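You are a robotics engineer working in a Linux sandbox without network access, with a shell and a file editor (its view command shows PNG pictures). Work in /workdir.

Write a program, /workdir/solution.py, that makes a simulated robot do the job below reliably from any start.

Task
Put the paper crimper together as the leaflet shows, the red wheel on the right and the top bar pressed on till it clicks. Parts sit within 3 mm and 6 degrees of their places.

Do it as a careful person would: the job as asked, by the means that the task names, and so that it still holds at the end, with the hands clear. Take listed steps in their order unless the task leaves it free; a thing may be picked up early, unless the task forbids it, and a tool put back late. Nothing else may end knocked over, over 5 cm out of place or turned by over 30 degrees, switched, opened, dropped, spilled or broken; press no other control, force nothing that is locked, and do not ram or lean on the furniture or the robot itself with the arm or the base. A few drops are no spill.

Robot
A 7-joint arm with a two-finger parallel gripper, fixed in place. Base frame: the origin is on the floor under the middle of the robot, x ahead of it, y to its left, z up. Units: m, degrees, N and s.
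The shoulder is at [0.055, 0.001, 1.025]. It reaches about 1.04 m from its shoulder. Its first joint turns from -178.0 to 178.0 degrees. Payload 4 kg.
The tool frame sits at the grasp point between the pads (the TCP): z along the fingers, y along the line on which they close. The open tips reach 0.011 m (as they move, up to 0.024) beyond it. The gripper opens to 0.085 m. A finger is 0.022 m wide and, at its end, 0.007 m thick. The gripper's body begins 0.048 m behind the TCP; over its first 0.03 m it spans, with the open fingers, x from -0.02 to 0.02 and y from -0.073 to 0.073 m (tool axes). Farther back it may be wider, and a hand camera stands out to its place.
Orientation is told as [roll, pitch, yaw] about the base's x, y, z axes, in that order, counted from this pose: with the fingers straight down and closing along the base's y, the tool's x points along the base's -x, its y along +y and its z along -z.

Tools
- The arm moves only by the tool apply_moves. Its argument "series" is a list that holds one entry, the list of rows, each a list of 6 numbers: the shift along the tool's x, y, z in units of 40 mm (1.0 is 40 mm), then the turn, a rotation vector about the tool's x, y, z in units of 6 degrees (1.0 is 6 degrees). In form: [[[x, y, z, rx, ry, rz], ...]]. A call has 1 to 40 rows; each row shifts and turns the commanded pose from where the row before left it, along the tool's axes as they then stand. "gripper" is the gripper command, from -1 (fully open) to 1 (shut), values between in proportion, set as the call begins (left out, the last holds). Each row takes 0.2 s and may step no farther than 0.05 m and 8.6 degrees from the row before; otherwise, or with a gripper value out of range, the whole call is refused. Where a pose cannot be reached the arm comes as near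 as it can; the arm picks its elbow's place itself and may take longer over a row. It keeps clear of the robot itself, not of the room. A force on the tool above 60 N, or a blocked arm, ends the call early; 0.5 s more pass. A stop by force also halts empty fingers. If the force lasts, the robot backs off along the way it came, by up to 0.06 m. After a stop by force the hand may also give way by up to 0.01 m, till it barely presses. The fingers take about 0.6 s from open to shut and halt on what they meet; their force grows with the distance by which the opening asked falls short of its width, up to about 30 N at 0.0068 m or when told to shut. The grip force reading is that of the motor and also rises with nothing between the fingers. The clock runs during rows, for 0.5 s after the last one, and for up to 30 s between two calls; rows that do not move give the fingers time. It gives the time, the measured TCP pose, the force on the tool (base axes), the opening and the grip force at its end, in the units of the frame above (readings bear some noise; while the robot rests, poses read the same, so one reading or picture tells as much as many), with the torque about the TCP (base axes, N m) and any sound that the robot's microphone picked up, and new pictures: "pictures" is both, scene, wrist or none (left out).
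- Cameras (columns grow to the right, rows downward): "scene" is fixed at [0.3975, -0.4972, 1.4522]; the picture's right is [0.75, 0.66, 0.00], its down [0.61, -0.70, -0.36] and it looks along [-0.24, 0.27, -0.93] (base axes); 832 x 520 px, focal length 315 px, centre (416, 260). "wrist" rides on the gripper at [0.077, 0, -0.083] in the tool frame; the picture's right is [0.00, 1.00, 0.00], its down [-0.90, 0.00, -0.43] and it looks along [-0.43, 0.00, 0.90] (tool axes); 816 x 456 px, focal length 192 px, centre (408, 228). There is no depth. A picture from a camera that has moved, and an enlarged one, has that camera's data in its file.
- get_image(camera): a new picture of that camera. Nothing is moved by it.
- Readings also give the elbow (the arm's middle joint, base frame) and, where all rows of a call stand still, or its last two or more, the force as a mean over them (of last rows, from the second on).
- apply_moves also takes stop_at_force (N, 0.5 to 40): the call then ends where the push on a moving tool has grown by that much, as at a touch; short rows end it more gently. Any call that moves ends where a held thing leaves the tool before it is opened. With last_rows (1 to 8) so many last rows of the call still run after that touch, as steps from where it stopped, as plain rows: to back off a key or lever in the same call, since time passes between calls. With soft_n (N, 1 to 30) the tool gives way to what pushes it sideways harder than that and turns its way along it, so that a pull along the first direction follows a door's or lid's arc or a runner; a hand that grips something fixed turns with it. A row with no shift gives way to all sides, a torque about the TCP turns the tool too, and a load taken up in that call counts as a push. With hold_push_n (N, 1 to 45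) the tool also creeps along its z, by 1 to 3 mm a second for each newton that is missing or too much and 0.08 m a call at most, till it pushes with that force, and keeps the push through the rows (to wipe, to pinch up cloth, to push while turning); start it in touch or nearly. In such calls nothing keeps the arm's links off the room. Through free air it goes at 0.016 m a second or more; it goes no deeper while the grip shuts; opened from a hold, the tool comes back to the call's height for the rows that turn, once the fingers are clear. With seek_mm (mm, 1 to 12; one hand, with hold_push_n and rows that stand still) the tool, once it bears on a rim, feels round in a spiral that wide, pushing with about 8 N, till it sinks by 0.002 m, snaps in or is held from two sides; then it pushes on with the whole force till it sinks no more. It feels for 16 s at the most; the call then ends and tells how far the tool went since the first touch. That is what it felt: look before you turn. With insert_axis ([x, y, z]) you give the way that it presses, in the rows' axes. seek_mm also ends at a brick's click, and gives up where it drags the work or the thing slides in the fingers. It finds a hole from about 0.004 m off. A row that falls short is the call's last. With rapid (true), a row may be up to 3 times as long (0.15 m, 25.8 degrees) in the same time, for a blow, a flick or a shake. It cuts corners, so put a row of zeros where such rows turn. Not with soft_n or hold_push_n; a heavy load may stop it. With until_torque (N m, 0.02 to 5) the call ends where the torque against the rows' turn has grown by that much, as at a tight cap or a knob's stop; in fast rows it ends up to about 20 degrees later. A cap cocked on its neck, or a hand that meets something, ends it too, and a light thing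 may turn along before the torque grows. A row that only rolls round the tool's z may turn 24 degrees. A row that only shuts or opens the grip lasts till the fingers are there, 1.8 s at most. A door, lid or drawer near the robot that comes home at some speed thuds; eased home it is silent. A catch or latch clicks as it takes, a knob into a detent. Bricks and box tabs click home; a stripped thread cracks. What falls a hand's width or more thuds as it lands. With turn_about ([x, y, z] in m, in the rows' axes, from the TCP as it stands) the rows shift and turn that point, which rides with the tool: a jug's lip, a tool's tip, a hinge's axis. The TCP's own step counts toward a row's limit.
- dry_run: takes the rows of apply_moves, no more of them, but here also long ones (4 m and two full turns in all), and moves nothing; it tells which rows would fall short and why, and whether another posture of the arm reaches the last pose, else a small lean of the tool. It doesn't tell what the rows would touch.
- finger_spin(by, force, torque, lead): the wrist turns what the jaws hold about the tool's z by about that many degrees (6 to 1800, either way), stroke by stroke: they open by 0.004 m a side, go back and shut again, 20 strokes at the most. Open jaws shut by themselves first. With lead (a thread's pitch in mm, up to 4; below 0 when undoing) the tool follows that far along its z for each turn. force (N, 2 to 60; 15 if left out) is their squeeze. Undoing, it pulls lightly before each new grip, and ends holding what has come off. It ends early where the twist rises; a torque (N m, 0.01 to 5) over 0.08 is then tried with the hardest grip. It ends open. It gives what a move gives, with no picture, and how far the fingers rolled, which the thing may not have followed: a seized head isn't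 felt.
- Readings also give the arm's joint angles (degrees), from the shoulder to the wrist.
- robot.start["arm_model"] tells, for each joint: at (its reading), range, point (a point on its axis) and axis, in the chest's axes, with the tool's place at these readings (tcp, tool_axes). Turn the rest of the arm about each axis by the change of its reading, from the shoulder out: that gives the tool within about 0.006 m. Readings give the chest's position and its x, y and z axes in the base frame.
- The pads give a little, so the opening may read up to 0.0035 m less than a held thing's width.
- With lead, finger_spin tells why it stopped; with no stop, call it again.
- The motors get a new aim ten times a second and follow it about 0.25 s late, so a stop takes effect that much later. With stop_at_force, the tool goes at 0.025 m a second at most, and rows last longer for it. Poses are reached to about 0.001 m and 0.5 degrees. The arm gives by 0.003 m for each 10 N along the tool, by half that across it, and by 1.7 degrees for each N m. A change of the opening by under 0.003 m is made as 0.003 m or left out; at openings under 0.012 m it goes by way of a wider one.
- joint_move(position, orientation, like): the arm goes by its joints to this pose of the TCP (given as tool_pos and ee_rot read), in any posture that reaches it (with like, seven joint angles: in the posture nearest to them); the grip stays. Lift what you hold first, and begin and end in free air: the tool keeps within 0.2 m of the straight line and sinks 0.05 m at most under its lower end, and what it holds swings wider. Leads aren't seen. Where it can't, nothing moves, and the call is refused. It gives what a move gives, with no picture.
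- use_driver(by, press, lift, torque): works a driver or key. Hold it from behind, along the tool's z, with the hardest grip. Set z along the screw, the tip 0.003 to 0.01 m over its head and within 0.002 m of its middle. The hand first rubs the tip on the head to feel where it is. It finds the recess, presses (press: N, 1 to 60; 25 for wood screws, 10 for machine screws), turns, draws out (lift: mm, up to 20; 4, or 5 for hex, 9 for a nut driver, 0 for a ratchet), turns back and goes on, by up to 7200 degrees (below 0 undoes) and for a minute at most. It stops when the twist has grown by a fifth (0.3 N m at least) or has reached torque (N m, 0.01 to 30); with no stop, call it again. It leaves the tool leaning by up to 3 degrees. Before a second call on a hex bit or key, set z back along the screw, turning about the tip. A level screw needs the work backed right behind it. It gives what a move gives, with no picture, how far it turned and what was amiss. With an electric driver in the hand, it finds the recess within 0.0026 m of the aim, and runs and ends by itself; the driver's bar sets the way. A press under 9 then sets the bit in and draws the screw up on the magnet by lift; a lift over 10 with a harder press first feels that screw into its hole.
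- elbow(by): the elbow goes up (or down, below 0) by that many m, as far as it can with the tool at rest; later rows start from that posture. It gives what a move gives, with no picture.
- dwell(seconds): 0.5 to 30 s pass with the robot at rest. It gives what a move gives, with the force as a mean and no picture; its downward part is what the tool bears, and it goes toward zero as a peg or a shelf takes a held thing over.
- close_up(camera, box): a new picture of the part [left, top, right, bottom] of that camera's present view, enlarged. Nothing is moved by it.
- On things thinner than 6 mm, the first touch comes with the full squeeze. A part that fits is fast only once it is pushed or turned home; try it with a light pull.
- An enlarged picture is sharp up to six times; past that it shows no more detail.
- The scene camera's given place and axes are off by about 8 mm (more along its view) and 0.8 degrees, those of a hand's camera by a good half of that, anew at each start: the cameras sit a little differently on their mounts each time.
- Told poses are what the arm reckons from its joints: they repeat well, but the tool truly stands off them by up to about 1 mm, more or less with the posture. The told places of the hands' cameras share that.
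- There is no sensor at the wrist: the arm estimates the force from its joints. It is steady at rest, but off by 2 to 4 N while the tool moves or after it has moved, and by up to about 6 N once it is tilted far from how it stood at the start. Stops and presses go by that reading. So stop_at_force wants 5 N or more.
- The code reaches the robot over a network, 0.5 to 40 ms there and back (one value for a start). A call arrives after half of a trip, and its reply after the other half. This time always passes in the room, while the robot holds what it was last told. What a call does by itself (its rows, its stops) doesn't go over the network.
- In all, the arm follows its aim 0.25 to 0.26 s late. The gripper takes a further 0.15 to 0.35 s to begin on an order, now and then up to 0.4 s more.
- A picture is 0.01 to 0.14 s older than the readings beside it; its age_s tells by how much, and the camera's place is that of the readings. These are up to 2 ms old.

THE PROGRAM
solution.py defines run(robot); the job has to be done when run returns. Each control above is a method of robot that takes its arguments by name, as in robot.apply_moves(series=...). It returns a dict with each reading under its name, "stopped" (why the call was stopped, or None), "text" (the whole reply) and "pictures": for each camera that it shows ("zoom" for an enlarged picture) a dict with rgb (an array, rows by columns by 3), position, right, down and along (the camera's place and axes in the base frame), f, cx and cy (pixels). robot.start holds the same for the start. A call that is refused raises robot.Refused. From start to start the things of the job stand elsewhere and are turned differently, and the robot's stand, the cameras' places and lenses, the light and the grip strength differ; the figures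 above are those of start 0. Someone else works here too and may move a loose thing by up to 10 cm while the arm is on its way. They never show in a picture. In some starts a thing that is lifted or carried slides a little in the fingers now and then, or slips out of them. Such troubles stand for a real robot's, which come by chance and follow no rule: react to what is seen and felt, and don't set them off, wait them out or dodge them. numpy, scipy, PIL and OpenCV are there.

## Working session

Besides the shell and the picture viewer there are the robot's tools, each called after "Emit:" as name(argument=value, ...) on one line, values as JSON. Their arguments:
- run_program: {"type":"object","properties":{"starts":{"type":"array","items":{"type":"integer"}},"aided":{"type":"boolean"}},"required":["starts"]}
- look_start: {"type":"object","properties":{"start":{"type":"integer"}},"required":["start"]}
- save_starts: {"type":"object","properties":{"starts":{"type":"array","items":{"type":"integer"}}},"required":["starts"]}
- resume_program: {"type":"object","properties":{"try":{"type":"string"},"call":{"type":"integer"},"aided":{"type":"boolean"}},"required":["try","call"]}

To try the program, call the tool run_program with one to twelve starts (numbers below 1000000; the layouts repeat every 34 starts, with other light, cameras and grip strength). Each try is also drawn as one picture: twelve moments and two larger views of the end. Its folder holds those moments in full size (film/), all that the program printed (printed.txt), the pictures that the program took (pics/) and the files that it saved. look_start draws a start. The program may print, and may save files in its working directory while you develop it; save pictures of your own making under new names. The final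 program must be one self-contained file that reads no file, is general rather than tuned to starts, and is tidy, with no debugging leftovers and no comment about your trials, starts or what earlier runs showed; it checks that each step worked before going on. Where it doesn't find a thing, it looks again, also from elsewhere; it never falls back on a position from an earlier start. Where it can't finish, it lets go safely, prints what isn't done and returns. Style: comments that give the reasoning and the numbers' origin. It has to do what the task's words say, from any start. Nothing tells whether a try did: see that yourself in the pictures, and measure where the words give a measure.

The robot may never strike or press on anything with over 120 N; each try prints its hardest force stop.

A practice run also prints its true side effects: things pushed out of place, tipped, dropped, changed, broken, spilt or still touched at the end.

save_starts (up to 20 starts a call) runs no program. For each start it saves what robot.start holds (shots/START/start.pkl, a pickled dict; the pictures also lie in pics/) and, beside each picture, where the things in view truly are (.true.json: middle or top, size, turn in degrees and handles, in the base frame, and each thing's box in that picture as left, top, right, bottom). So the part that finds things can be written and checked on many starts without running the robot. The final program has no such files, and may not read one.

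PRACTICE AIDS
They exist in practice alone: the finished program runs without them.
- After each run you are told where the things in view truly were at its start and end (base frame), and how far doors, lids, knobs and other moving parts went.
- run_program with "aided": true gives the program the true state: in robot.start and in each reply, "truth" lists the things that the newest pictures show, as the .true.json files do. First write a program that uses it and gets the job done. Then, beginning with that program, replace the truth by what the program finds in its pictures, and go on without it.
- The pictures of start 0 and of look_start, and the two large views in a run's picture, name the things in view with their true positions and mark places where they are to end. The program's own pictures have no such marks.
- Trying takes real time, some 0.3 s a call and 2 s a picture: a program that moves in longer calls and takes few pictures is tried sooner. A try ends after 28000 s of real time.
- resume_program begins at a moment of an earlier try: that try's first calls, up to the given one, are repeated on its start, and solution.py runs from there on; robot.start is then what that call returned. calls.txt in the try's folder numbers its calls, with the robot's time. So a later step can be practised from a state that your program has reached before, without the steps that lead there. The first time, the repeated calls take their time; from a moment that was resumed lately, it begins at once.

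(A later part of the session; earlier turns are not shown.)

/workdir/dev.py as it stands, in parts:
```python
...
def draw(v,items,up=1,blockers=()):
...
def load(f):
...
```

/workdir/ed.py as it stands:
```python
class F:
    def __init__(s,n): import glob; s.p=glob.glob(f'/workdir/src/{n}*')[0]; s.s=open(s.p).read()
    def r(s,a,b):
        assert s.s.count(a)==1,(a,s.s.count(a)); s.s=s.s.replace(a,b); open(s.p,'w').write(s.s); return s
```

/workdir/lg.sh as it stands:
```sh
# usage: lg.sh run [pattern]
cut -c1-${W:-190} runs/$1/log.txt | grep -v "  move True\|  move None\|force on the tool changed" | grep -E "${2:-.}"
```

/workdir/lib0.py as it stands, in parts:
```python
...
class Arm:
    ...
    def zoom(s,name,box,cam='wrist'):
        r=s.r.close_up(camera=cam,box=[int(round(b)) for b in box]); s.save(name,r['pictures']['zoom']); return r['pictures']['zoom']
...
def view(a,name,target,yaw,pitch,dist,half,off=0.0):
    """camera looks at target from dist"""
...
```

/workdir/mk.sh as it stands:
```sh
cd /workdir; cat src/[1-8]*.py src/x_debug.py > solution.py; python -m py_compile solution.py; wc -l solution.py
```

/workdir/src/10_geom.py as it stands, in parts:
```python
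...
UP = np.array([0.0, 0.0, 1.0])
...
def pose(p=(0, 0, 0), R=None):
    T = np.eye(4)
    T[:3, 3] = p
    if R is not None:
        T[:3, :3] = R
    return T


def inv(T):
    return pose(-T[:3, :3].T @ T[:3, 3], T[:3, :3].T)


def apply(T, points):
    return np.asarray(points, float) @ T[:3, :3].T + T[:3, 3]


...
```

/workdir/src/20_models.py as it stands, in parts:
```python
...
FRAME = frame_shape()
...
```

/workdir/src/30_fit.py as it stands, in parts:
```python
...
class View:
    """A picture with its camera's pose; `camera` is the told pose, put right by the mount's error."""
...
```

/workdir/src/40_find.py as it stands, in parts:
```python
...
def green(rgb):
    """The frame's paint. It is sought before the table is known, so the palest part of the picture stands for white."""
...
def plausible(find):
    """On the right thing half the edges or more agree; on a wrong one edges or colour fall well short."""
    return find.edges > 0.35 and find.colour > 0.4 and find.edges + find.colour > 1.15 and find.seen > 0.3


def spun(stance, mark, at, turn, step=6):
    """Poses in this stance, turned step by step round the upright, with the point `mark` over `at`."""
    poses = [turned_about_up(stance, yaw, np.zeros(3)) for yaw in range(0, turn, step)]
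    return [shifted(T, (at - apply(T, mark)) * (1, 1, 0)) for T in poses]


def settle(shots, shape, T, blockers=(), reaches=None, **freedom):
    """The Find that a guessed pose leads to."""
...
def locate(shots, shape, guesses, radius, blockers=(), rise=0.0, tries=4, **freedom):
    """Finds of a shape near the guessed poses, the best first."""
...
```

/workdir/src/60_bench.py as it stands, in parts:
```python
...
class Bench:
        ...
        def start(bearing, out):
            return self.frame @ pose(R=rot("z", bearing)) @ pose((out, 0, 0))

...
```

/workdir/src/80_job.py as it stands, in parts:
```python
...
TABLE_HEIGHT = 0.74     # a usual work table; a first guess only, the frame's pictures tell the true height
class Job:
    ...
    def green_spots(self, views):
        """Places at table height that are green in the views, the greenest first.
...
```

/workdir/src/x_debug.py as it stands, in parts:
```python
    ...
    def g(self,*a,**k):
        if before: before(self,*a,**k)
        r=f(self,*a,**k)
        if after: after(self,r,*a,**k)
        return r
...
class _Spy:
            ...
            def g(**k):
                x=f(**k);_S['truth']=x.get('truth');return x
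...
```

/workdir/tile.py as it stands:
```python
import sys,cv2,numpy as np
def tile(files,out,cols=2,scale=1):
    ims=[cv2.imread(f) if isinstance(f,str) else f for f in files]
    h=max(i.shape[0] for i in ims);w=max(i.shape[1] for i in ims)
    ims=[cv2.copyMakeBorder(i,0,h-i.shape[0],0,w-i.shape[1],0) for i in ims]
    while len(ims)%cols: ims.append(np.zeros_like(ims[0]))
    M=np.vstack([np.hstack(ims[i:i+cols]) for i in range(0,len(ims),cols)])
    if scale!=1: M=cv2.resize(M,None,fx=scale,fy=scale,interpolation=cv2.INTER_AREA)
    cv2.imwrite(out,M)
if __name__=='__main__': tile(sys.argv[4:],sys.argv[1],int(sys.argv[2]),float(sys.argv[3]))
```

```bash
cd /workdir; export OMP_NUM_THREADS=1; python - <<'E'
exec(open('dev.py').read())
import types
def pic(f):
    d=json.load(open(f+'.json'));d['rgb']=cv2.imread(f+'.png')[:,:,::-1];return d
ims=[]
for n in('scene','wrist'):
    v=View(pic('runs/016_start16/pics/000_'+n));ims.append(np.hstack([draw(v,[]),cv2.cvtColor((green(v.rgb)*255).astype(np.uint8),cv2.COLOR_GRAY2BGR)])[:,:1632])
cv2.imwrite('v/a.png',cv2.resize(np.vstack(ims),None,fx=.7,fy=.7))
for run in sorted(glob.glob('runs/01[689]_*')):
    s=int(run.split('start')[1]);st=pickle.load(open(f'shots/{s%34}/start.pkl','rb'));j=Job(types.SimpleNamespace(start=st))
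    spot=j.green_spots([View(pic(run+'/pics/000_scene')),View(pic(run+'/pics/000_wrist'))])[0]
    p=pic(sorted(glob.glob(run+'/pics/*zoom.png'))[0][:-4]);w=View(p);view=View(p,np.zeros(6),w.told@inv(j.arm.camera_in_tool),0.085)
    paint, middle = green(view.rgb), FRAME.corners.mean(0)
    for radius in (0.08, 0.02):
        finds = locate([(view, paint)], FRAME, spun(pose(TABLE_HEIGHT * UP), middle, spot, 360), radius, sink=0.01)
        spot = apply(finds[0].pose, middle) if finds else spot
    f=finds[0];g=settle([(view,paint)],FRAME,f.pose,sink=0.01,tilt=1)
    print(s,round(f.edges,2),round(g.edges,2),end='; ')
E
```

```text
1 0.69 0.69; 11 0.44 0.63; 13 0.46 0.62; 16 0.59 0.68; 23 0.64 0.71; 25 0.6 0.64; 28 0.68 0.72; 3 0.68 0.69; 5 0.63 0.7; 6 0.62 0.75; 8 0.69 0.74; 9 0.58 0.67; 10 0.66 0.72; 12 0.58 0.7; 14 0.65 0.69; 15 0.75 0.76; 16 0.59 0.68; 17 0.57 0.56; 18 0.7 0.69; 19 0.65 0.69; 20 0.58 0.7; 21 0.68 0.77; 28 0.68 0.72; 9 0.61 0.66; 12 0.54 0.69; 20 0.6 0.69; 22 0.7 0.71; 24 0.63 0.69; 26 0.66 0.67; 27 0.66 0.71; 29 0.55 0.72; 30 0.73 0.73; 31 0.69 0.7; 32 0.67 0.65; 33 0.71 0.71; 7 0.66 0.7; 
```

View /workdir/v/a.png

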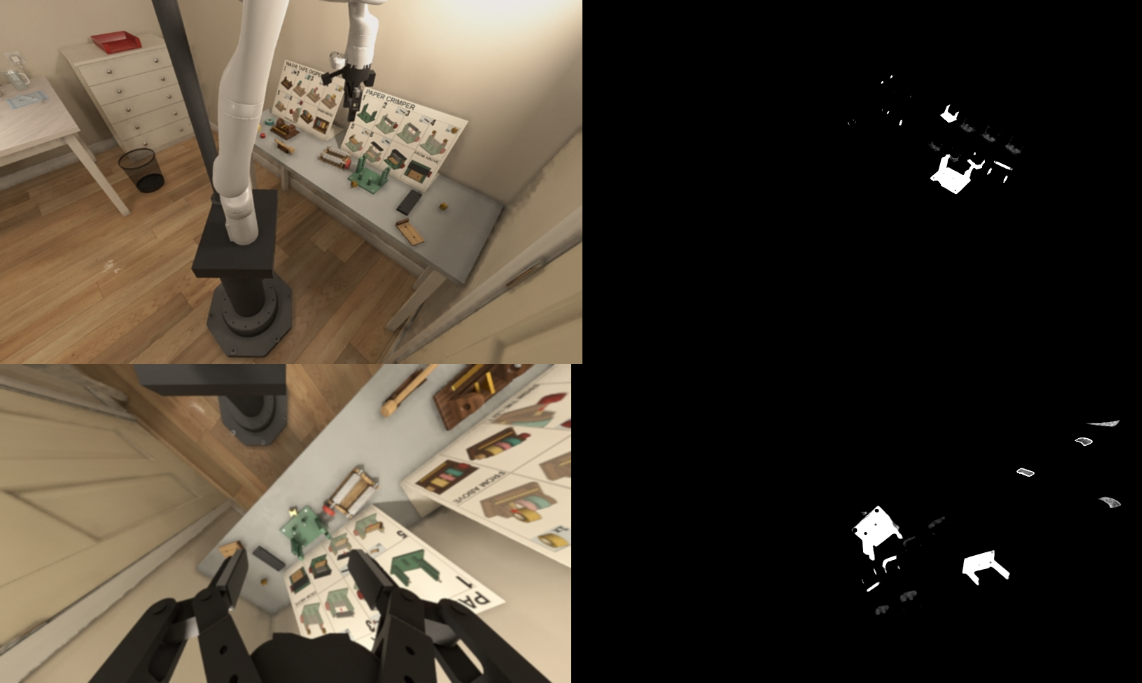

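```bash
cd /workdir; grep -h "frame " runs/01[68]_start16/log.txt | head -3; python - <<'E'
from ed import F
F('80').r('''                if finds and plausible(finds[0]):
                    return view, finds[0].pose
''','''                # The camera's tilt on its mount is not known yet, so the test allows for one.
                if finds and plausible(settle([(view, paint)], FRAME, finds[0].pose, sink=0.01, tilt=1)):
                    return view, finds[0].pose
''')
E
sh mk.sh; ls runs/016_start16/k*stock*; grep -n "close_up" runs/019_start33/calls.txt | awk '$2>170 && $2<186'
```

```text
[24s c4] frame [559.8 290.7 739.9] -45.14 mount [-9.7  1.5  4. ] [ 0.4 -0.4 -0. ]
2113 solution.py
95:95 177.4 s close_up
97:97 180.3 s close_up
99:99 183.3 s close_upls: cannot access 'runs/016_start16/k*stock*': No such file or directory
```

```bash
cd /workdir; sh mk.sh; echo "Job.in_the_way=lambda s,step:None" >> solution.py
```

```text
2113 solution.py
```

Emit:
run_program(starts=[33,22], aided=true)

```text
start 33: the program ran to its end; ended at 245 s after 126 calls; force stops 0; side effects: none; picture: runs/020_start33/film.png
truly, at the start (base frame, m): red-wheeled roller middle [0.294, 0.568, 0.767], turned 119.0 degrees; plain fluted roller middle [0.318, 0.629, 0.767], turned 101.0 degrees; bearing block middle [0.393, 0.515, 0.752], turned -20.0 degrees; bearing block middle [0.411, 0.44, 0.752], turned -33.0 degrees; feed plate middle [0.487, 0.311, 0.75], turned -19.0 degrees; top bar middle [0.628, 0.371, 0.746], turned -52.0 degrees; roller rest middle [0.301, 0.601, 0.754], turned -31.0 degrees; spindle middle [0.142, 0.674, 0.764], turned -45.0 degrees; spindle rest middle [0.147, 0.67, 0.752], turned -45.0 degrees; crimper leaflet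 middle [0.615, 0.593, 0.88], turned -46.0 degrees
truly, at the end (base frame, m): red-wheeled roller middle [0.533, 0.46, 0.774], turned -135.0 degrees; plain fluted roller middle [0.525, 0.467, 0.798], turned 45.0 degrees; bearing block middle [0.485, 0.508, 0.815], turned -45.0 degrees; bearing block middle [0.564, 0.428, 0.815], turned -45.0 degrees; feed plate middle [0.491, 0.435, 0.788], turned -45.0 degrees; top bar middle [0.525, 0.468, 0.834], turned 135.0 degrees; crimper leaflet middle [0.615, 0.593, 0.88], turned -46.0 degrees; roller rest middle [0.301, 0.601, 0.754], turned -30.0 degrees; spindle middle [0.142, 0.674, 0.764], turned -45.0 degrees; spindle rest middle [0.147, 0.67, 0.752], turned -45.0 degrees
The top bar has clicked, but not seen in place: bearing block, bearing block.
draw ['snap']

start 22: the program ran to its end; ended at 243 s after 126 calls; force stops 0; side effects: none; picture: runs/020_start22/film.png
truly, at the start (base frame, m): red-wheeled roller middle [0.373, 0.432, 0.767], turned 110.0 degrees; plain fluted roller middle [0.406, 0.488, 0.767], turned 92.0 degrees; bearing block middle [0.509, 0.335, 0.752], turned 31.0 degrees; bearing block middle [0.484, 0.488, 0.752], turned -128.0 degrees; feed plate middle [0.572, 0.228, 0.75], turned 58.0 degrees; top bar middle [0.709, 0.239, 0.746], turned -30.0 degrees
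truly, at the end (base frame, m): red-wheeled roller middle [0.603, 0.389, 0.774], turned 45.0 degrees; plain fluted roller middle [0.596, 0.398, 0.798], turned -135.0 degrees; bearing block middle [0.555, 0.437, 0.815], turned -45.0 degrees; bearing block middle [0.635, 0.357, 0.815], turned -45.0 degrees; feed plate middle [0.561, 0.364, 0.788], turned -46.0 degrees; top bar middle [0.595, 0.397, 0.834], turned -45.0 degrees; crimper leaflet middle [0.776, 0.414, 0.88], turned -45.0 degrees; roller rest middle [0.386, 0.464, 0.754], turned -40.0 degrees; spindle middle [0.213, 0.603, 0.764], turned -45.0 degrees; spindle rest middle [0.217, 0.599, 0.752], turned -45.0 degrees
The top bar has clicked, but not seen in place: bearing block, bearing block.
feel ['snap']
```

```bash
cd /workdir && sh mk.sh && wc -l src/*.py solution.py && sh lg.sh 020_start33 INSPECT; sh lg.sh 020_start22 INSPECT; ls runs | tail -20
```

```text
2113 solution.py
   210 src/10_geom.py
   197 src/20_models.py
   155 src/30_fit.py
   289 src/40_find.py
   180 src/50_arm.py
   230 src/60_bench.py
   273 src/70_plan.py
   487 src/80_job.py
    44 src/x_collect.py
    92 src/x_debug.py
  2113 solution.py
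  4270 total
[218s c50] INSPECT red-wheeled roller True e0.78 c0.72 s0.34 [0.6 0.3 34.2|0.1 0.7 0.8] d33
[218s c51] INSPECT plain roller True e0.73 c0.81 s0.38 [0.7 -0.9 57.1|-0.1 -0.1 -179.7] d34
[218s c51] INSPECT bearing block False e0.38 c0.00 s0.09 [-54.9 0.4 63.8|-0.0 0.1 179.6] d35
[218s c51] INSPECT bearing block False e0.50 c0.00 s0.09 [55.9 -0.6 63.0|-0.1 0.0 180.0] d36
[218s c51] INSPECT feed plate True e0.93 c0.96 s1.00 [0.1 -47.2 37.9|-0.1 0.2 0.0] d37
[218s c51] INSPECT top bar True e0.68 c0.89 s0.96 [0.3 1.1 88.2|-0.4 -0.3 -0.3] d38
[232s c51] INSPECT bearing block False e0.60 c0.00 s0.07 [-55.2 0.2 63.2|-0.2 0.1 -179.9] d39
[232s c51] INSPECT bearing block False e0.57 c0.43 s0.14 [55.8 -0.5 63.5|0.1 0.2 178.9] d40
[245s c52] INSPECT bearing block False e0.83 c0.88 s0.13 [-55.8 -0.2 63.3|0.1 0.2 179.5] d41
[245s c52] INSPECT bearing block False e0.79 c0.91 s0.14 [56.1 -0.6 63.3|-0.0 -0.2 -179.8] d42
[228s c44] INSPECT red-wheeled roller True e0.62 c0.62 s0.36 [-0.2 -0.3 33.4|0.1 0.8 0.8] d33
[228s c44] INSPECT plain roller True e0.68 c0.75 s0.35 [-0.9 0.4 57.2|0.0 0.3 0.0] d34
[228s c44] INSPECT bearing block False e0.70 c0.30 s0.18 [-56.9 -0.0 62.9|0.0 -1.0 -0.1] d35
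[228s c44] INSPECT bearing block False e0.60 c0.00 s0.07 [55.7 -0.1 63.0|-0.0 -0.0 180.0] d36
[228s c44] INSPECT feed plate True e0.93 c0.97 s1.00 [-0.9 -47.7 37.4|-0.1 0.3 -0.7] d37
[228s c44] INSPECT top bar True e0.87 c0.90 s0.95 [-0.7 0.5 88.2|-0.1 0.1 179.9] d38
[239s c44] INSPECT bearing block False e0.50 c0.00 s0.07 [-55.7 -0.4 62.7|-0.2 0.1 -0.1] d39
[239s c45] INSPECT bearing block False e0.45 c0.00 s0.07 [55.4 -0.8 63.0|-0.0 -0.2 -179.7] d40
[243s c45] INSPECT bearing block False e0.67 c0.57 s0.15 [-55.9 -1.6 61.7|0.3 -0.7 -0.8] d41
[243s c45] INSPECT bearing block False e0.76 c0.71 s0.13 [55.8 -0.7 62.5|-0.1 0.3 179.7] d42
018_start18
018_start19
018_start20
018_start21
018_start28
018_start9
019_start12
019_start20
019_start22
019_start24
019_start26
019_start27
019_start29
019_start30
019_start31
019_start32
019_start33
019_start7
020_start22
020_start33
```

```bash
cd /workdir && cat src/80_job.py
```

```text
# ---------------------------------------------------------------------------
# The job
# ---------------------------------------------------------------------------

TABLE_HEIGHT = 0.74     # a usual work table; a first guess only, the frame's pictures tell the true height


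class Job:
    def __init__(self, robot):
        self.robot = robot
        self.arm = Arm(robot)
        self.bench = None
        self.held = None            # the Grip while a part is in the fingers
        self.fallen = {}            # for kinds that may now lie any way up: where the hand last had one
        self.setbacks = 0           # in the present step
        self.missed = []            # a kind for each time that one was not where it had been seen
        self.stale = True           # whether the table has to be looked over again

    # -- getting about -------------------------------------------------------

    def travel(self, goal, gap=None):
        """Takes the hand, and what it holds, through free air to the goal."""
        arm = self.arm
        load = self.held and (self.held.kind.shape, self.held.hold)
        planner = Planner(arm, self.bench)
        way = planner.way(arm.aim, goal, max(arm.gap, gap or 0), load)
        if way is None:
            raise Setback("no free way")
        if not arm.follow(way, gap=gap):
            raise Setback("stopped on the way")
        # The third joint tells how far the elbow has drifted aside.
        if not self.held and abs(arm.reply["joint angles"][2]) > 30 and planner.room(goal, arm.gap) >= 0.012:
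            arm.swing(goal)

    def view_from(self, tool, points):
        """An enlarged picture of the points from about that pose."""
        planner = Planner(self.arm, self.bench)
        for _ in range(20):
            tool = planner.eased(tool)
            if planner.room(tool, FULL_GAP) >= 0.012:
                break
            tool = raised(tool, 0.01)
        self.travel(tool, FULL_GAP)
        return self.arm.look(points)

    # -- the first look round ------------------------------------------------

    def green_spots(self, views):
        """Places at table height that are green in the views, the greenest first.

        Something green at another height falls on a different place in each view.
        """
        line = np.arange(-1, 1, 0.005)
        grid = np.stack([*np.meshgrid(line, line), np.full((len(line), len(line)), TABLE_HEIGHT + 0.02)], -1)
        votes = 0
        for view in views:
            at = view.project(grid)
            votes = votes + view.sample(at, green(view.rgb)) * view.inside(at)
        radius = np.linalg.norm((grid - self.arm.shoulder)[..., :2], axis=-1)
        return [grid[int(v), int(u)] for u, v in peaks(votes * ((radius > 0.3) & (radius < 0.9)), 16, 25, 3)]

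    def find_frame(self):
        """Goes over the frame, and returns the picture of it from there and its pose in that picture."""
        arm, home = self.arm, self.arm.aim
        views = [View(picture) for picture in self.robot.start["pictures"].values()]

        def feel_toward(tool):
            """Nothing is known of the walls yet: goes slowly, and stops at a touch."""
            return arm.follow([tool], step=0.005, turn=4, stop_at_force=12)

        def spots():
            yield from self.green_spots(views)
            for twist in (-120, 0, 120):
                feel_toward(pose(home[:3, 3], tool_axes(arm.azimuth(home[:3, 3]) + 180 + twist)))
                views.append(arm.look())
            yield from self.green_spots(views)

        for count, spot in enumerate(spots()):
            # The fingers stay 0.3 m over the table, higher than the leaflets, and the camera looks back at the spot.
            tool = pose(spot - 0.11 * arm.outward(spot), tool_axes(arm.azimuth(spot) + 180))
            tool[2, 3] = TABLE_HEIGHT + 0.31
            while arm.posture(tool)[0] < 0.02:
                tool = shifted(tool, -0.01 * arm.outward(spot))
            # The greenest spot is all but sure to be the frame, with free air above it.
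            if count == 0 or feel_toward(tool):
                arm.swing(tool)
                view = arm.look(spot + box((-0.15, 0.15), (-0.15, 0.15), (0, 0.02)))
                paint, middle = green(view.rgb), FRAME.corners.mean(0)
                for radius in (0.08, 0.02):
                    # The outline changes with the angle of view, so a wide search is followed by a narrow one.
                    finds = locate([(view, paint)], FRAME, spun(pose(TABLE_HEIGHT * UP), middle, spot, 360), radius, sink=0.01)
                    spot = apply(finds[0].pose, middle) if finds else spot
                # The camera's tilt on its mount is not known yet, so the test allows for one.
                if finds and plausible(settle([(view, paint)], FRAME, finds[0].pose, sink=0.01, tilt=1)):
                    return view, finds[0].pose
        raise GiveUp("the green frame is not to be seen")

    def measure_frame(self):
        """Looks at the frame from both sides, which tells its pose and how the camera sits on the hand."""
        arm = self.arm
        view, frame = self.find_frame()
        wide = arm.look()
        self.bench = bench = Bench(frame)
        bench.note_edges(wide)
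        bench.note_light(wide)
        views, frames = [view], [frame]
        for twist, pitch in ((-70, 25), (0, 5), (70, 25), (40, 0), (-40, 0)):
            target = apply(bench.frame, (0, -0.02, 0.04))
            tool = arm.viewpoint(target, arm.azimuth(target) + 180 + twist, pitch, 0.23)
            view = self.view_from(tool, apply(bench.frame, FRAME.corners * 1.15))
            finds = locate([(view, green(view.rgb))], FRAME, [bench.frame], 0.025, sink=0.01, tilt=1)
            if finds and plausible(finds[0]):
                views.append(view)
                frames.append(finds[0].pose)
            if len(views) == 4:
                break
        arm.mount, bench.frame, edges = calibrate(views, frames)
        if len(views) < 4 or edges < 0.45:
            raise Setback("the pictures of the frame do not agree")
        wide.camera = nudged(wide.told, arm.mount)
        bench.note_edges(wide)
        return True

    def survey(self, step):
        """Looks over the table, from more and more places till a loose part for that step is found."""
        bench, kind, views, searched = self.bench, step.kind, [], []
        # (across the table, turn of the camera from the back); from either side, the uprights hide little.
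        for lookouts in ([(-0.13, 0), (0.13, 0)], [(0, 60), (0, -60)], [(-0.27, 0), (0.27, 0)]):
            for x, turn in lookouts:
                tool = bench.frame @ pose((x, -0.11, 0.26), tool_axes(turn - 90, 10))
                ground = box((1.3 * x - 0.22, 1.3 * x + 0.22), (-0.21, 0.14), (0, 0.02))
                views.append(self.view_from(tool, apply(bench.frame, ground)))
            # After setbacks, more views make it likelier that something new is learnt.
            if len(views) < min(self.setbacks, 6):
                continue
            bench.take_stock(views)
            if kind in self.fallen or (len(views) > 2 and not bench.loose[kind]):
                self.search_closely(step, searched)
                bench.note_clutter(views)
            # A part that has been overlooked could get shut in by the others, so that is worth two more views.
            complete = all(len(bench.loose[other]) == bench.wanted(other) for other in KINDS if other not in self.fallen)
            if bench.loose[kind] and (complete or len(views) > 2):
                self.stale = False
                return
        raise GiveUp(f"the {kind.name} is not to be found")

    def search_closely(self, step, searched):
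        """From afar it can't be told how a fallen part lies: goes round each place where it may be."""
        arm, bench, kind = self.arm, self.bench, step.kind
        last = self.fallen.setdefault(kind, bench.frame[:3, 3])
        spots = [apply(T, kind.mark) for T in bench.loose[kind]] + [last]
        spots += sorted(bench.spots[kind], key=lambda spot: np.linalg.norm(spot - last))[:4]
        bench.loose[kind] = []
        for spot in spots:
            if len(bench.loose[kind]) == bench.wanted(kind) or any(np.hypot(*(spot - at)[:2]) < 0.03 for at in searched):
                continue
            target = bench.under(spot) + 0.03 * UP
            half = 0.04 + 0.5 * np.ptp(kind.shape.corners, axis=0).max()
            views = [self.view_from(arm.viewpoint(target, arm.azimuth(target) + 180 + twist, 0, 0.2),
                                    target + box((-half, half), (-half, half), (-0.03, 0.05))) for twist in (-100, 0, 100)]
            find = bench.identify(kind, views, target, bench.frame @ step.seat)
            searched.append(spot if find is None else apply(find.pose, kind.mark))
            if find is not None:
                bench.replace(kind, None, find.pose)

    # -- taking and putting --------------------------------------------------

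    def sighted(self, kind, T):
        """Where the thing thought to lie at T is seen now, or None; if it is hidden from here, T is trusted."""
        view = self.arm.look(around(kind.shape, T, 0.015))
        find = self.bench.refind(kind, T, view)
        if find is not None:
            return find.pose
        if view.share_in_sight(kind.shape, T, self.bench.things(but=T)) < 0.5:
            return T
        # Once, someone may have moved it; a second time, something else may have been taken for it from afar.
        if kind in self.missed:
            self.fallen.setdefault(kind, T[:3, 3])
        self.missed.append(kind)
        return None

    def take(self, T, grip):
        """Picks up the thing thought to lie at T, looking at it from above and again between the fingers."""
        arm, bench, kind = self.arm, self.bench, grip.kind
        self.travel(raised(grip.tool, LIFT), grip.gap)
        now = self.sighted(kind, T)
        if now is None:
            # If it still lies there, it does not show well from this side.
            bench.failed_grips.append(grip.tool)
            raise Setback("the part is gone")
        tool = now @ inv(grip.hold)
        tool[2, 3] = max(tool[2, 3], grip.tool[2, 3] - MM)
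        bench.replace(kind, T, now)
        planner = Planner(arm, bench, now, spare=2)
        if planner.tightness(tool, grip.gap, LIFT) == np.inf:
            return False
        free = shifted(tool, planner.draw_out(grip._replace(tool=tool)))
        arm.follow([raised(tool, LIFT), raised(tool, 0.03)], step=0.015)
        between = self.sighted(kind, now) if arm.follow([tool], step=0.005, stop_at_force=8) else None
        if between is None or distance(between, now) > max((grip.gap - grip.width) / 2, 0.005):
            bench.failed_grips.append(tool)
            arm.follow([raised(tool, LIFT)], step=0.015)
            raise Setback("the fingers did not come down round the part")
        arm.set_gap(0)
        bench.replace(kind, now, None)
        self.held = grip._replace(tool=free)
        if not self.holding():
            # Whatever is pinched still lies on the table.
            bench.failed_grips.append(tool)
            arm.set_gap(grip.gap)
        elif distance(free, tool) > MM:
            arm.follow([free], step=0.005, stop_at_force=10)
        if not (self.holding() and arm.follow([raised(arm.aim, LIFT)], step=0.012) and self.holding()):
            raise Setback("the part was not lifted")
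        return True

    def holding(self):
        """The pads give, so the opening reads up to 3.5 mm under the width."""
        return self.held is not None and -4.5 * MM < self.arm.gap - self.held.width < 2.5 * MM

    def measure_hold(self, with_frame):
        """How the part sits in the fingers; the frame is fitted in the same picture, so their errors cancel."""
        arm, bench, shape = self.arm, self.bench, self.held.kind.shape
        points = around(shape, arm.tool @ self.held.hold, 0.012)
        view = arm.look(np.vstack([points, apply(bench.frame, FRAME.corners)]) if with_frame else points)
        find = bench.in_hand(self.held, view)
        if find is None:
            raise Setback("the part is not in the fingers as it should be")
        self.held = self.held._replace(hold=inv(view.tool) @ find.pose)
        if with_frame:
            others = bench.things()[1:] + [(shape, find.pose)]
            frame, edges = fit_lying([view], FRAME, bench.frame, [1.5, 1, 0.7, 0.5], others, slide=MM, spin=0.2, sink=0.3 * MM)
            if edges > 0.45:
                return frame @ inv(bench.frame)
        return np.eye(4)

    def put(self, goals, hover, with_frame):
        """Brings the held part down onto the best of the goals, till it touches; returns that goal."""
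        arm, planner = self.arm, Planner(self.arm, self.bench, spare=2)
        correction, chosen = np.eye(4), []
        for _ in range(5):
            grip = self.held
            goal = planner.landing(grip.hold, grip.width, chosen, hover)[1]
            kept = goal is not None
            if not kept:
                goal = planner.landing(grip.hold, grip.width, goals, hover)[1]
            if goal is None:
                raise Setback("the part has slid too far in the fingers")
            chosen, tool = [(0, goal)], correction @ goal @ inv(grip.hold)
            if kept and distance(arm.aim, raised(tool, hover)) < 2 * MM and angle_between(arm.aim, tool) < 2:
                break
            if kept:
                arm.follow([raised(tool, hover + 0.006), raised(tool, hover)], step=0.008, turn=4)
            else:
                # The first look is from higher up, in case the part has slid down on the way.
                self.travel(planner.eased(raised(tool, hover + 0.012)))
            if not self.holding():
                raise Setback("the part slipped out")
            correction = self.measure_hold(with_frame)
        else:
            raise Setback("the part does not keep still in the fingers")
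        arm.follow([raised(tool, hover - 0.003)], step=0.005)
        # The arm gives by 3 mm for 10 N, so the aim lies well below the goal.
        arm.follow([raised(tool, -0.008)], step=0.004, stop_at_force=9)
        if not self.holding():
            raise Setback("the part slipped out")
        return correction @ goal

    def short_of(self, goal):
        """How far the held part is still above the goal."""
        return (self.arm.tool @ self.held.hold)[2, 3] - goal[2, 3]

    def let_go(self, rise):
        """Opens by 4 mm a side and rises straight up."""
        arm, grip, self.held = self.arm, self.held, None
        arm.set_gap(grip.width + 8 * MM)
        arm.follow([Planner(arm, self.bench).eased(raised(arm.aim, rise))], step=0.012)

    def lay_aside(self, step, T):
        """Moves a part that cannot go straight in from where it lies, or is in the way."""
        arm, kind, planner = self.arm, step.kind, Planner(self.arm, self.bench, T)
        plan = planner.elsewhere(step, T) if planner.toppling(kind, T) is None else None
        if plan is not None:
            if self.take(T, plan[0]):
                # Should the part have slid up between the pads, the tips meet the table a little before it does.
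                self.put([(5 * up, raised(plan[1], up * MM)) for up in (0, 2, 4, 6)], 0.02, with_frame=False)
                self.let_go(LIFT)
                self.bench.replace(kind, None, plan[1])
                self.note_moved(kind, plan[1][:3, 3])
            return
        plan = planner.push(kind, T)
        if plan is None:
            raise Setback(f"there is no way to take the {kind.name}")
        behind, gap, end = plan
        self.travel(raised(behind, LIFT), gap)
        if self.sighted(kind, T) is None:
            raise Setback("the part is gone")
        if arm.follow([behind], step=0.005, stop_at_force=8):
            arm.follow([end], step=0.005, stop_at_force=12)
        # The tips draw back a little first, so as not to brush the part as they rise.
        back = shifted(arm.aim, 0.003 * unit(behind[:3, 3] - end[:3, 3]))
        arm.follow([back, raised(back, LIFT)], step=0.012)
        self.note_moved(kind, T[:3, 3] + (end - behind)[:3, 3])
        self.stale = True

    def note_moved(self, kind, point):
        if kind in self.fallen:
            self.fallen[kind] = point

    # -- the leaflet's steps -------------------------------------------------

    def in_the_way(self, step):
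        """A loose part beside the frame that the red wheel would come down on or shut in, with its step; or None."""
        wheel = apply(self.bench.frame @ step.seat, step.kind.shape.skin)
        for other in STEPS[1:] if step.kind is RED_ROLLER else ():
            for T in self.bench.loose[other.kind]:
                apart = cKDTree(wheel[:, :2]).query(apply(T, other.kind.shape.skin)[:, :2])[0].min()
                if apart < 0.04:
                    planner = Planner(self.arm, self.bench, T)
                    planner.obstacles = np.vstack([planner.obstacles, wheel])
                    if apart < 0.005 or not planner.open_grips(other.kind, T):
                        return other, T
        return None

    def in_place(self, step, T, allowed):
        """Whether a part at T is in its seat, by that share of the 3 mm and 6 degrees that the task allows."""
        seat = self.bench.frame @ step.seat
        if step.kind.twofold and T[:3, 0] @ seat[:3, 0] < 0:
            seat = seat @ HALF_TURN
        # How a roller is turned about its own axis does not matter.
        askew = np.degrees(np.linalg.norm(T[:3, 0] - seat[:3, 0])) if step.kind.rolls else angle_between(T, seat)
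        return distance(T, seat) < allowed * 3 * MM and askew < allowed * 6

    def seated(self, step, T):
        """Looks whether the part just left at T is still there and sits well."""
        return self.sits(step, T, self.arm.look(around(step.kind.shape, T, 0.015)), 0.7)

    def sits(self, step, T, view, allowed):
        bench, kind = self.bench, step.kind
        find = settle([(view, bench.colour_of(kind, view))], kind.shape, T, bench.things(but=T),
                      slide=MM, spin=1, sink=MM, tilt=1)
        return plausible(find) and self.in_place(step, find.pose, allowed)

    def astray(self):
        """Looks at the finished crimper from the front and the sides; returns the steps whose part is not seen in place."""
        arm, bench = self.arm, self.bench
        target, doubts = apply(bench.frame, (0, -0.02, 0.05)), list(zip(STEPS, bench.fitted))
        for turn in (-130, -50, -90):
            tool = arm.viewpoint(target, heading(bench.frame[:3, 0]) + turn + 180, -20, 0.2)
            view = self.view_from(tool, around(FRAME, bench.frame, 0.025))
            doubts = [(step, fitted) for step, fitted in doubts if not self.sits(step, fitted[1], view, 1.0)]
            if not doubts:
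                break
        return [step for step, _ in doubts]

    def clicked(self):
        """The bar snaps as it goes home, and pops if it is pulled off again."""
        latch = [sound for sound in self.arm.sounds if sound.startswith(("snap", "click", "pop"))]
        return bool(latch) and not latch[-1].startswith("pop")

    def press(self, T):
        """Presses the bar lying at T with the shut fingertips till it clicks; push fits take 30 N at most."""
        arm, planner = self.arm, Planner(self.arm, self.bench)
        if distance(arm.aim, T) > 0.1:
            # The bar was found on its pins, not just put there.
            self.travel(raised(next((grip.tool for grip in planner.grips(BAR, T)), arm.aim), 0.04))
        for along, force in ((0, 32), (0, 40), (-0.035, 40), (0.035, 40)):
            if self.clicked():
                break
            tool = pose(apply(T, (along, 0, 0.012)) - tip_reach(0) * arm.aim[:3, 2], arm.aim[:3, :3])
            arm.follow([raised(tool, 0.016)], step=0.012, gap=0)
            arm.set_gap(0)
            # Short rows, since the stop comes a quarter of a second late; arm and stand give by up to 0.7 mm for each N.
            arm.follow([raised(tool, -0.03)], step=0.0015, stop_at_force=force)
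            arm.follow([raised(tool, 0.02)], step=0.008)
        arm.follow([planner.eased(raised(arm.aim, 0.025))], step=0.012, gap=FULL_GAP)

    def bring(self, step):
        """One move toward the step: clearing the way, turning the part, or putting it in; then returns its pose."""
        arm, bench, kind = self.arm, self.bench, step.kind
        if self.in_the_way(step):
            return self.lay_aside(*self.in_the_way(step))
        # A block that has fallen onto the frame goes first: it may lie in the other one's way.
        aloft = [T for T in bench.loose[kind] if bench.over_table(kind.shape, T) > 0.02]
        plans = [(Planner(arm, bench, T).straight_in(step, T), T) for T in aloft or bench.loose[kind]]
        grip, T = min(plans, key=lambda plan: plan[0].cost if plan[0] else np.inf)
        if grip is None:
            return self.lay_aside(step, T)
        if not self.take(T, grip):
            return None
        # Caught on top, a part stops 8 mm under its hover; 3 mm farther down it is past the chamfers.
        caught = min(step.hover - 0.011, 0.008)
        for _ in range(3):
            seat = self.put(Planner(arm, bench).seats(step), step.hover, with_frame=True)
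            if self.short_of(seat) >= caught:
                arm.feel_in()
            if self.short_of(seat) < caught:
                self.let_go(max(step.hover, 0.04))
                return seat
            arm.follow([raised(arm.aim, step.hover - self.short_of(seat))], step=0.01)
        raise Setback("the part does not go in")

    def try_step(self, step):
        """Tells whether the step is done after one more move."""
        arm, bench, kind = self.arm, self.bench, step.kind
        if self.stale or not bench.loose[kind]:
            self.survey(step)
        T = next((T for T in bench.loose[kind] if self.in_place(step, T, 0.85)), None)
        if T is None:
            T = self.bring(step)
            if T is None:
                return False
            if not self.seated(step, T):
                self.fallen[kind] = T[:3, 3]
                raise Setback("the part does not sit")
        if kind is BAR:
            self.press(T)
            if not self.clicked():
                raise GiveUp("the top bar lies on its pins but has not clicked")
        bench.replace(kind, T, None)
        bench.fitted.append((kind, T))
        return True

    def recover(self):
        """Puts back what is still in the fingers, lifts the hand clear, and forgets where the loose things lay."""
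        arm = self.arm
        if self.bench is None:
            return
        if self.held:
            kind = self.held.kind
            if arm.command == 1:
                arm.set_gap(0)
            if arm.command == 1 and arm.gap > 3 * MM:
                self.put_back()
            self.held, self.fallen[kind] = None, arm.tool[:3, 3]
        rise = max(0, self.bench.level + 0.14 - arm.aim[2, 3])
        arm.follow([Planner(arm, self.bench).eased(raised(arm.aim, rise))], step=0.012)
        self.stale = True

    def put_back(self):
        """Lowers the held part where it was taken, till it touches."""
        arm, grip = self.arm, self.held
        try:
            self.travel(raised(grip.tool, LIFT))
        except Setback:
            if arm.gap < 3 * MM:
                return
        arm.follow([raised(arm.aim, grip.tool[2, 3] - arm.aim[2, 3] - 0.004)], step=0.004, stop_at_force=7)
        self.held = grip._replace(width=arm.gap + 2 * MM)
        self.let_go(LIFT)

    def persist(self, action, tries):
        """Repeats the action till it says that it is done; an upside-down block takes four goes without any mishap."""
        why, self.setbacks = "no try got it in", 0
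        for _ in range(tries):
            try:
                if action():
                    return
            except Setback as setback:
                why = setback
                self.setbacks += 1
                self.recover()
        raise GiveUp(why)

    def work(self):
        self.persist(self.measure_frame, 2)
        for step in STEPS:
            self.persist(functools.partial(self.try_step, step), 14)
        return self.astray()


def run(robot):
    job = Job(robot)
    try:
        astray = job.work()
    except (GiveUp, Setback, robot.Refused) as why:
        with contextlib.suppress(robot.Refused):
            job.recover()
        left = STEPS[len(job.bench.fitted) if job.bench else 0:]
        print(f"Not finished: {why}. Not fitted: {', '.join(step.kind.name for step in left)}.")
    else:
        if astray:
            print(f"The top bar has clicked, but not seen in place: {', '.join(step.kind.name for step in astray)}.")
        else:
            print("The crimper is put together, and the top bar has clicked.")
```

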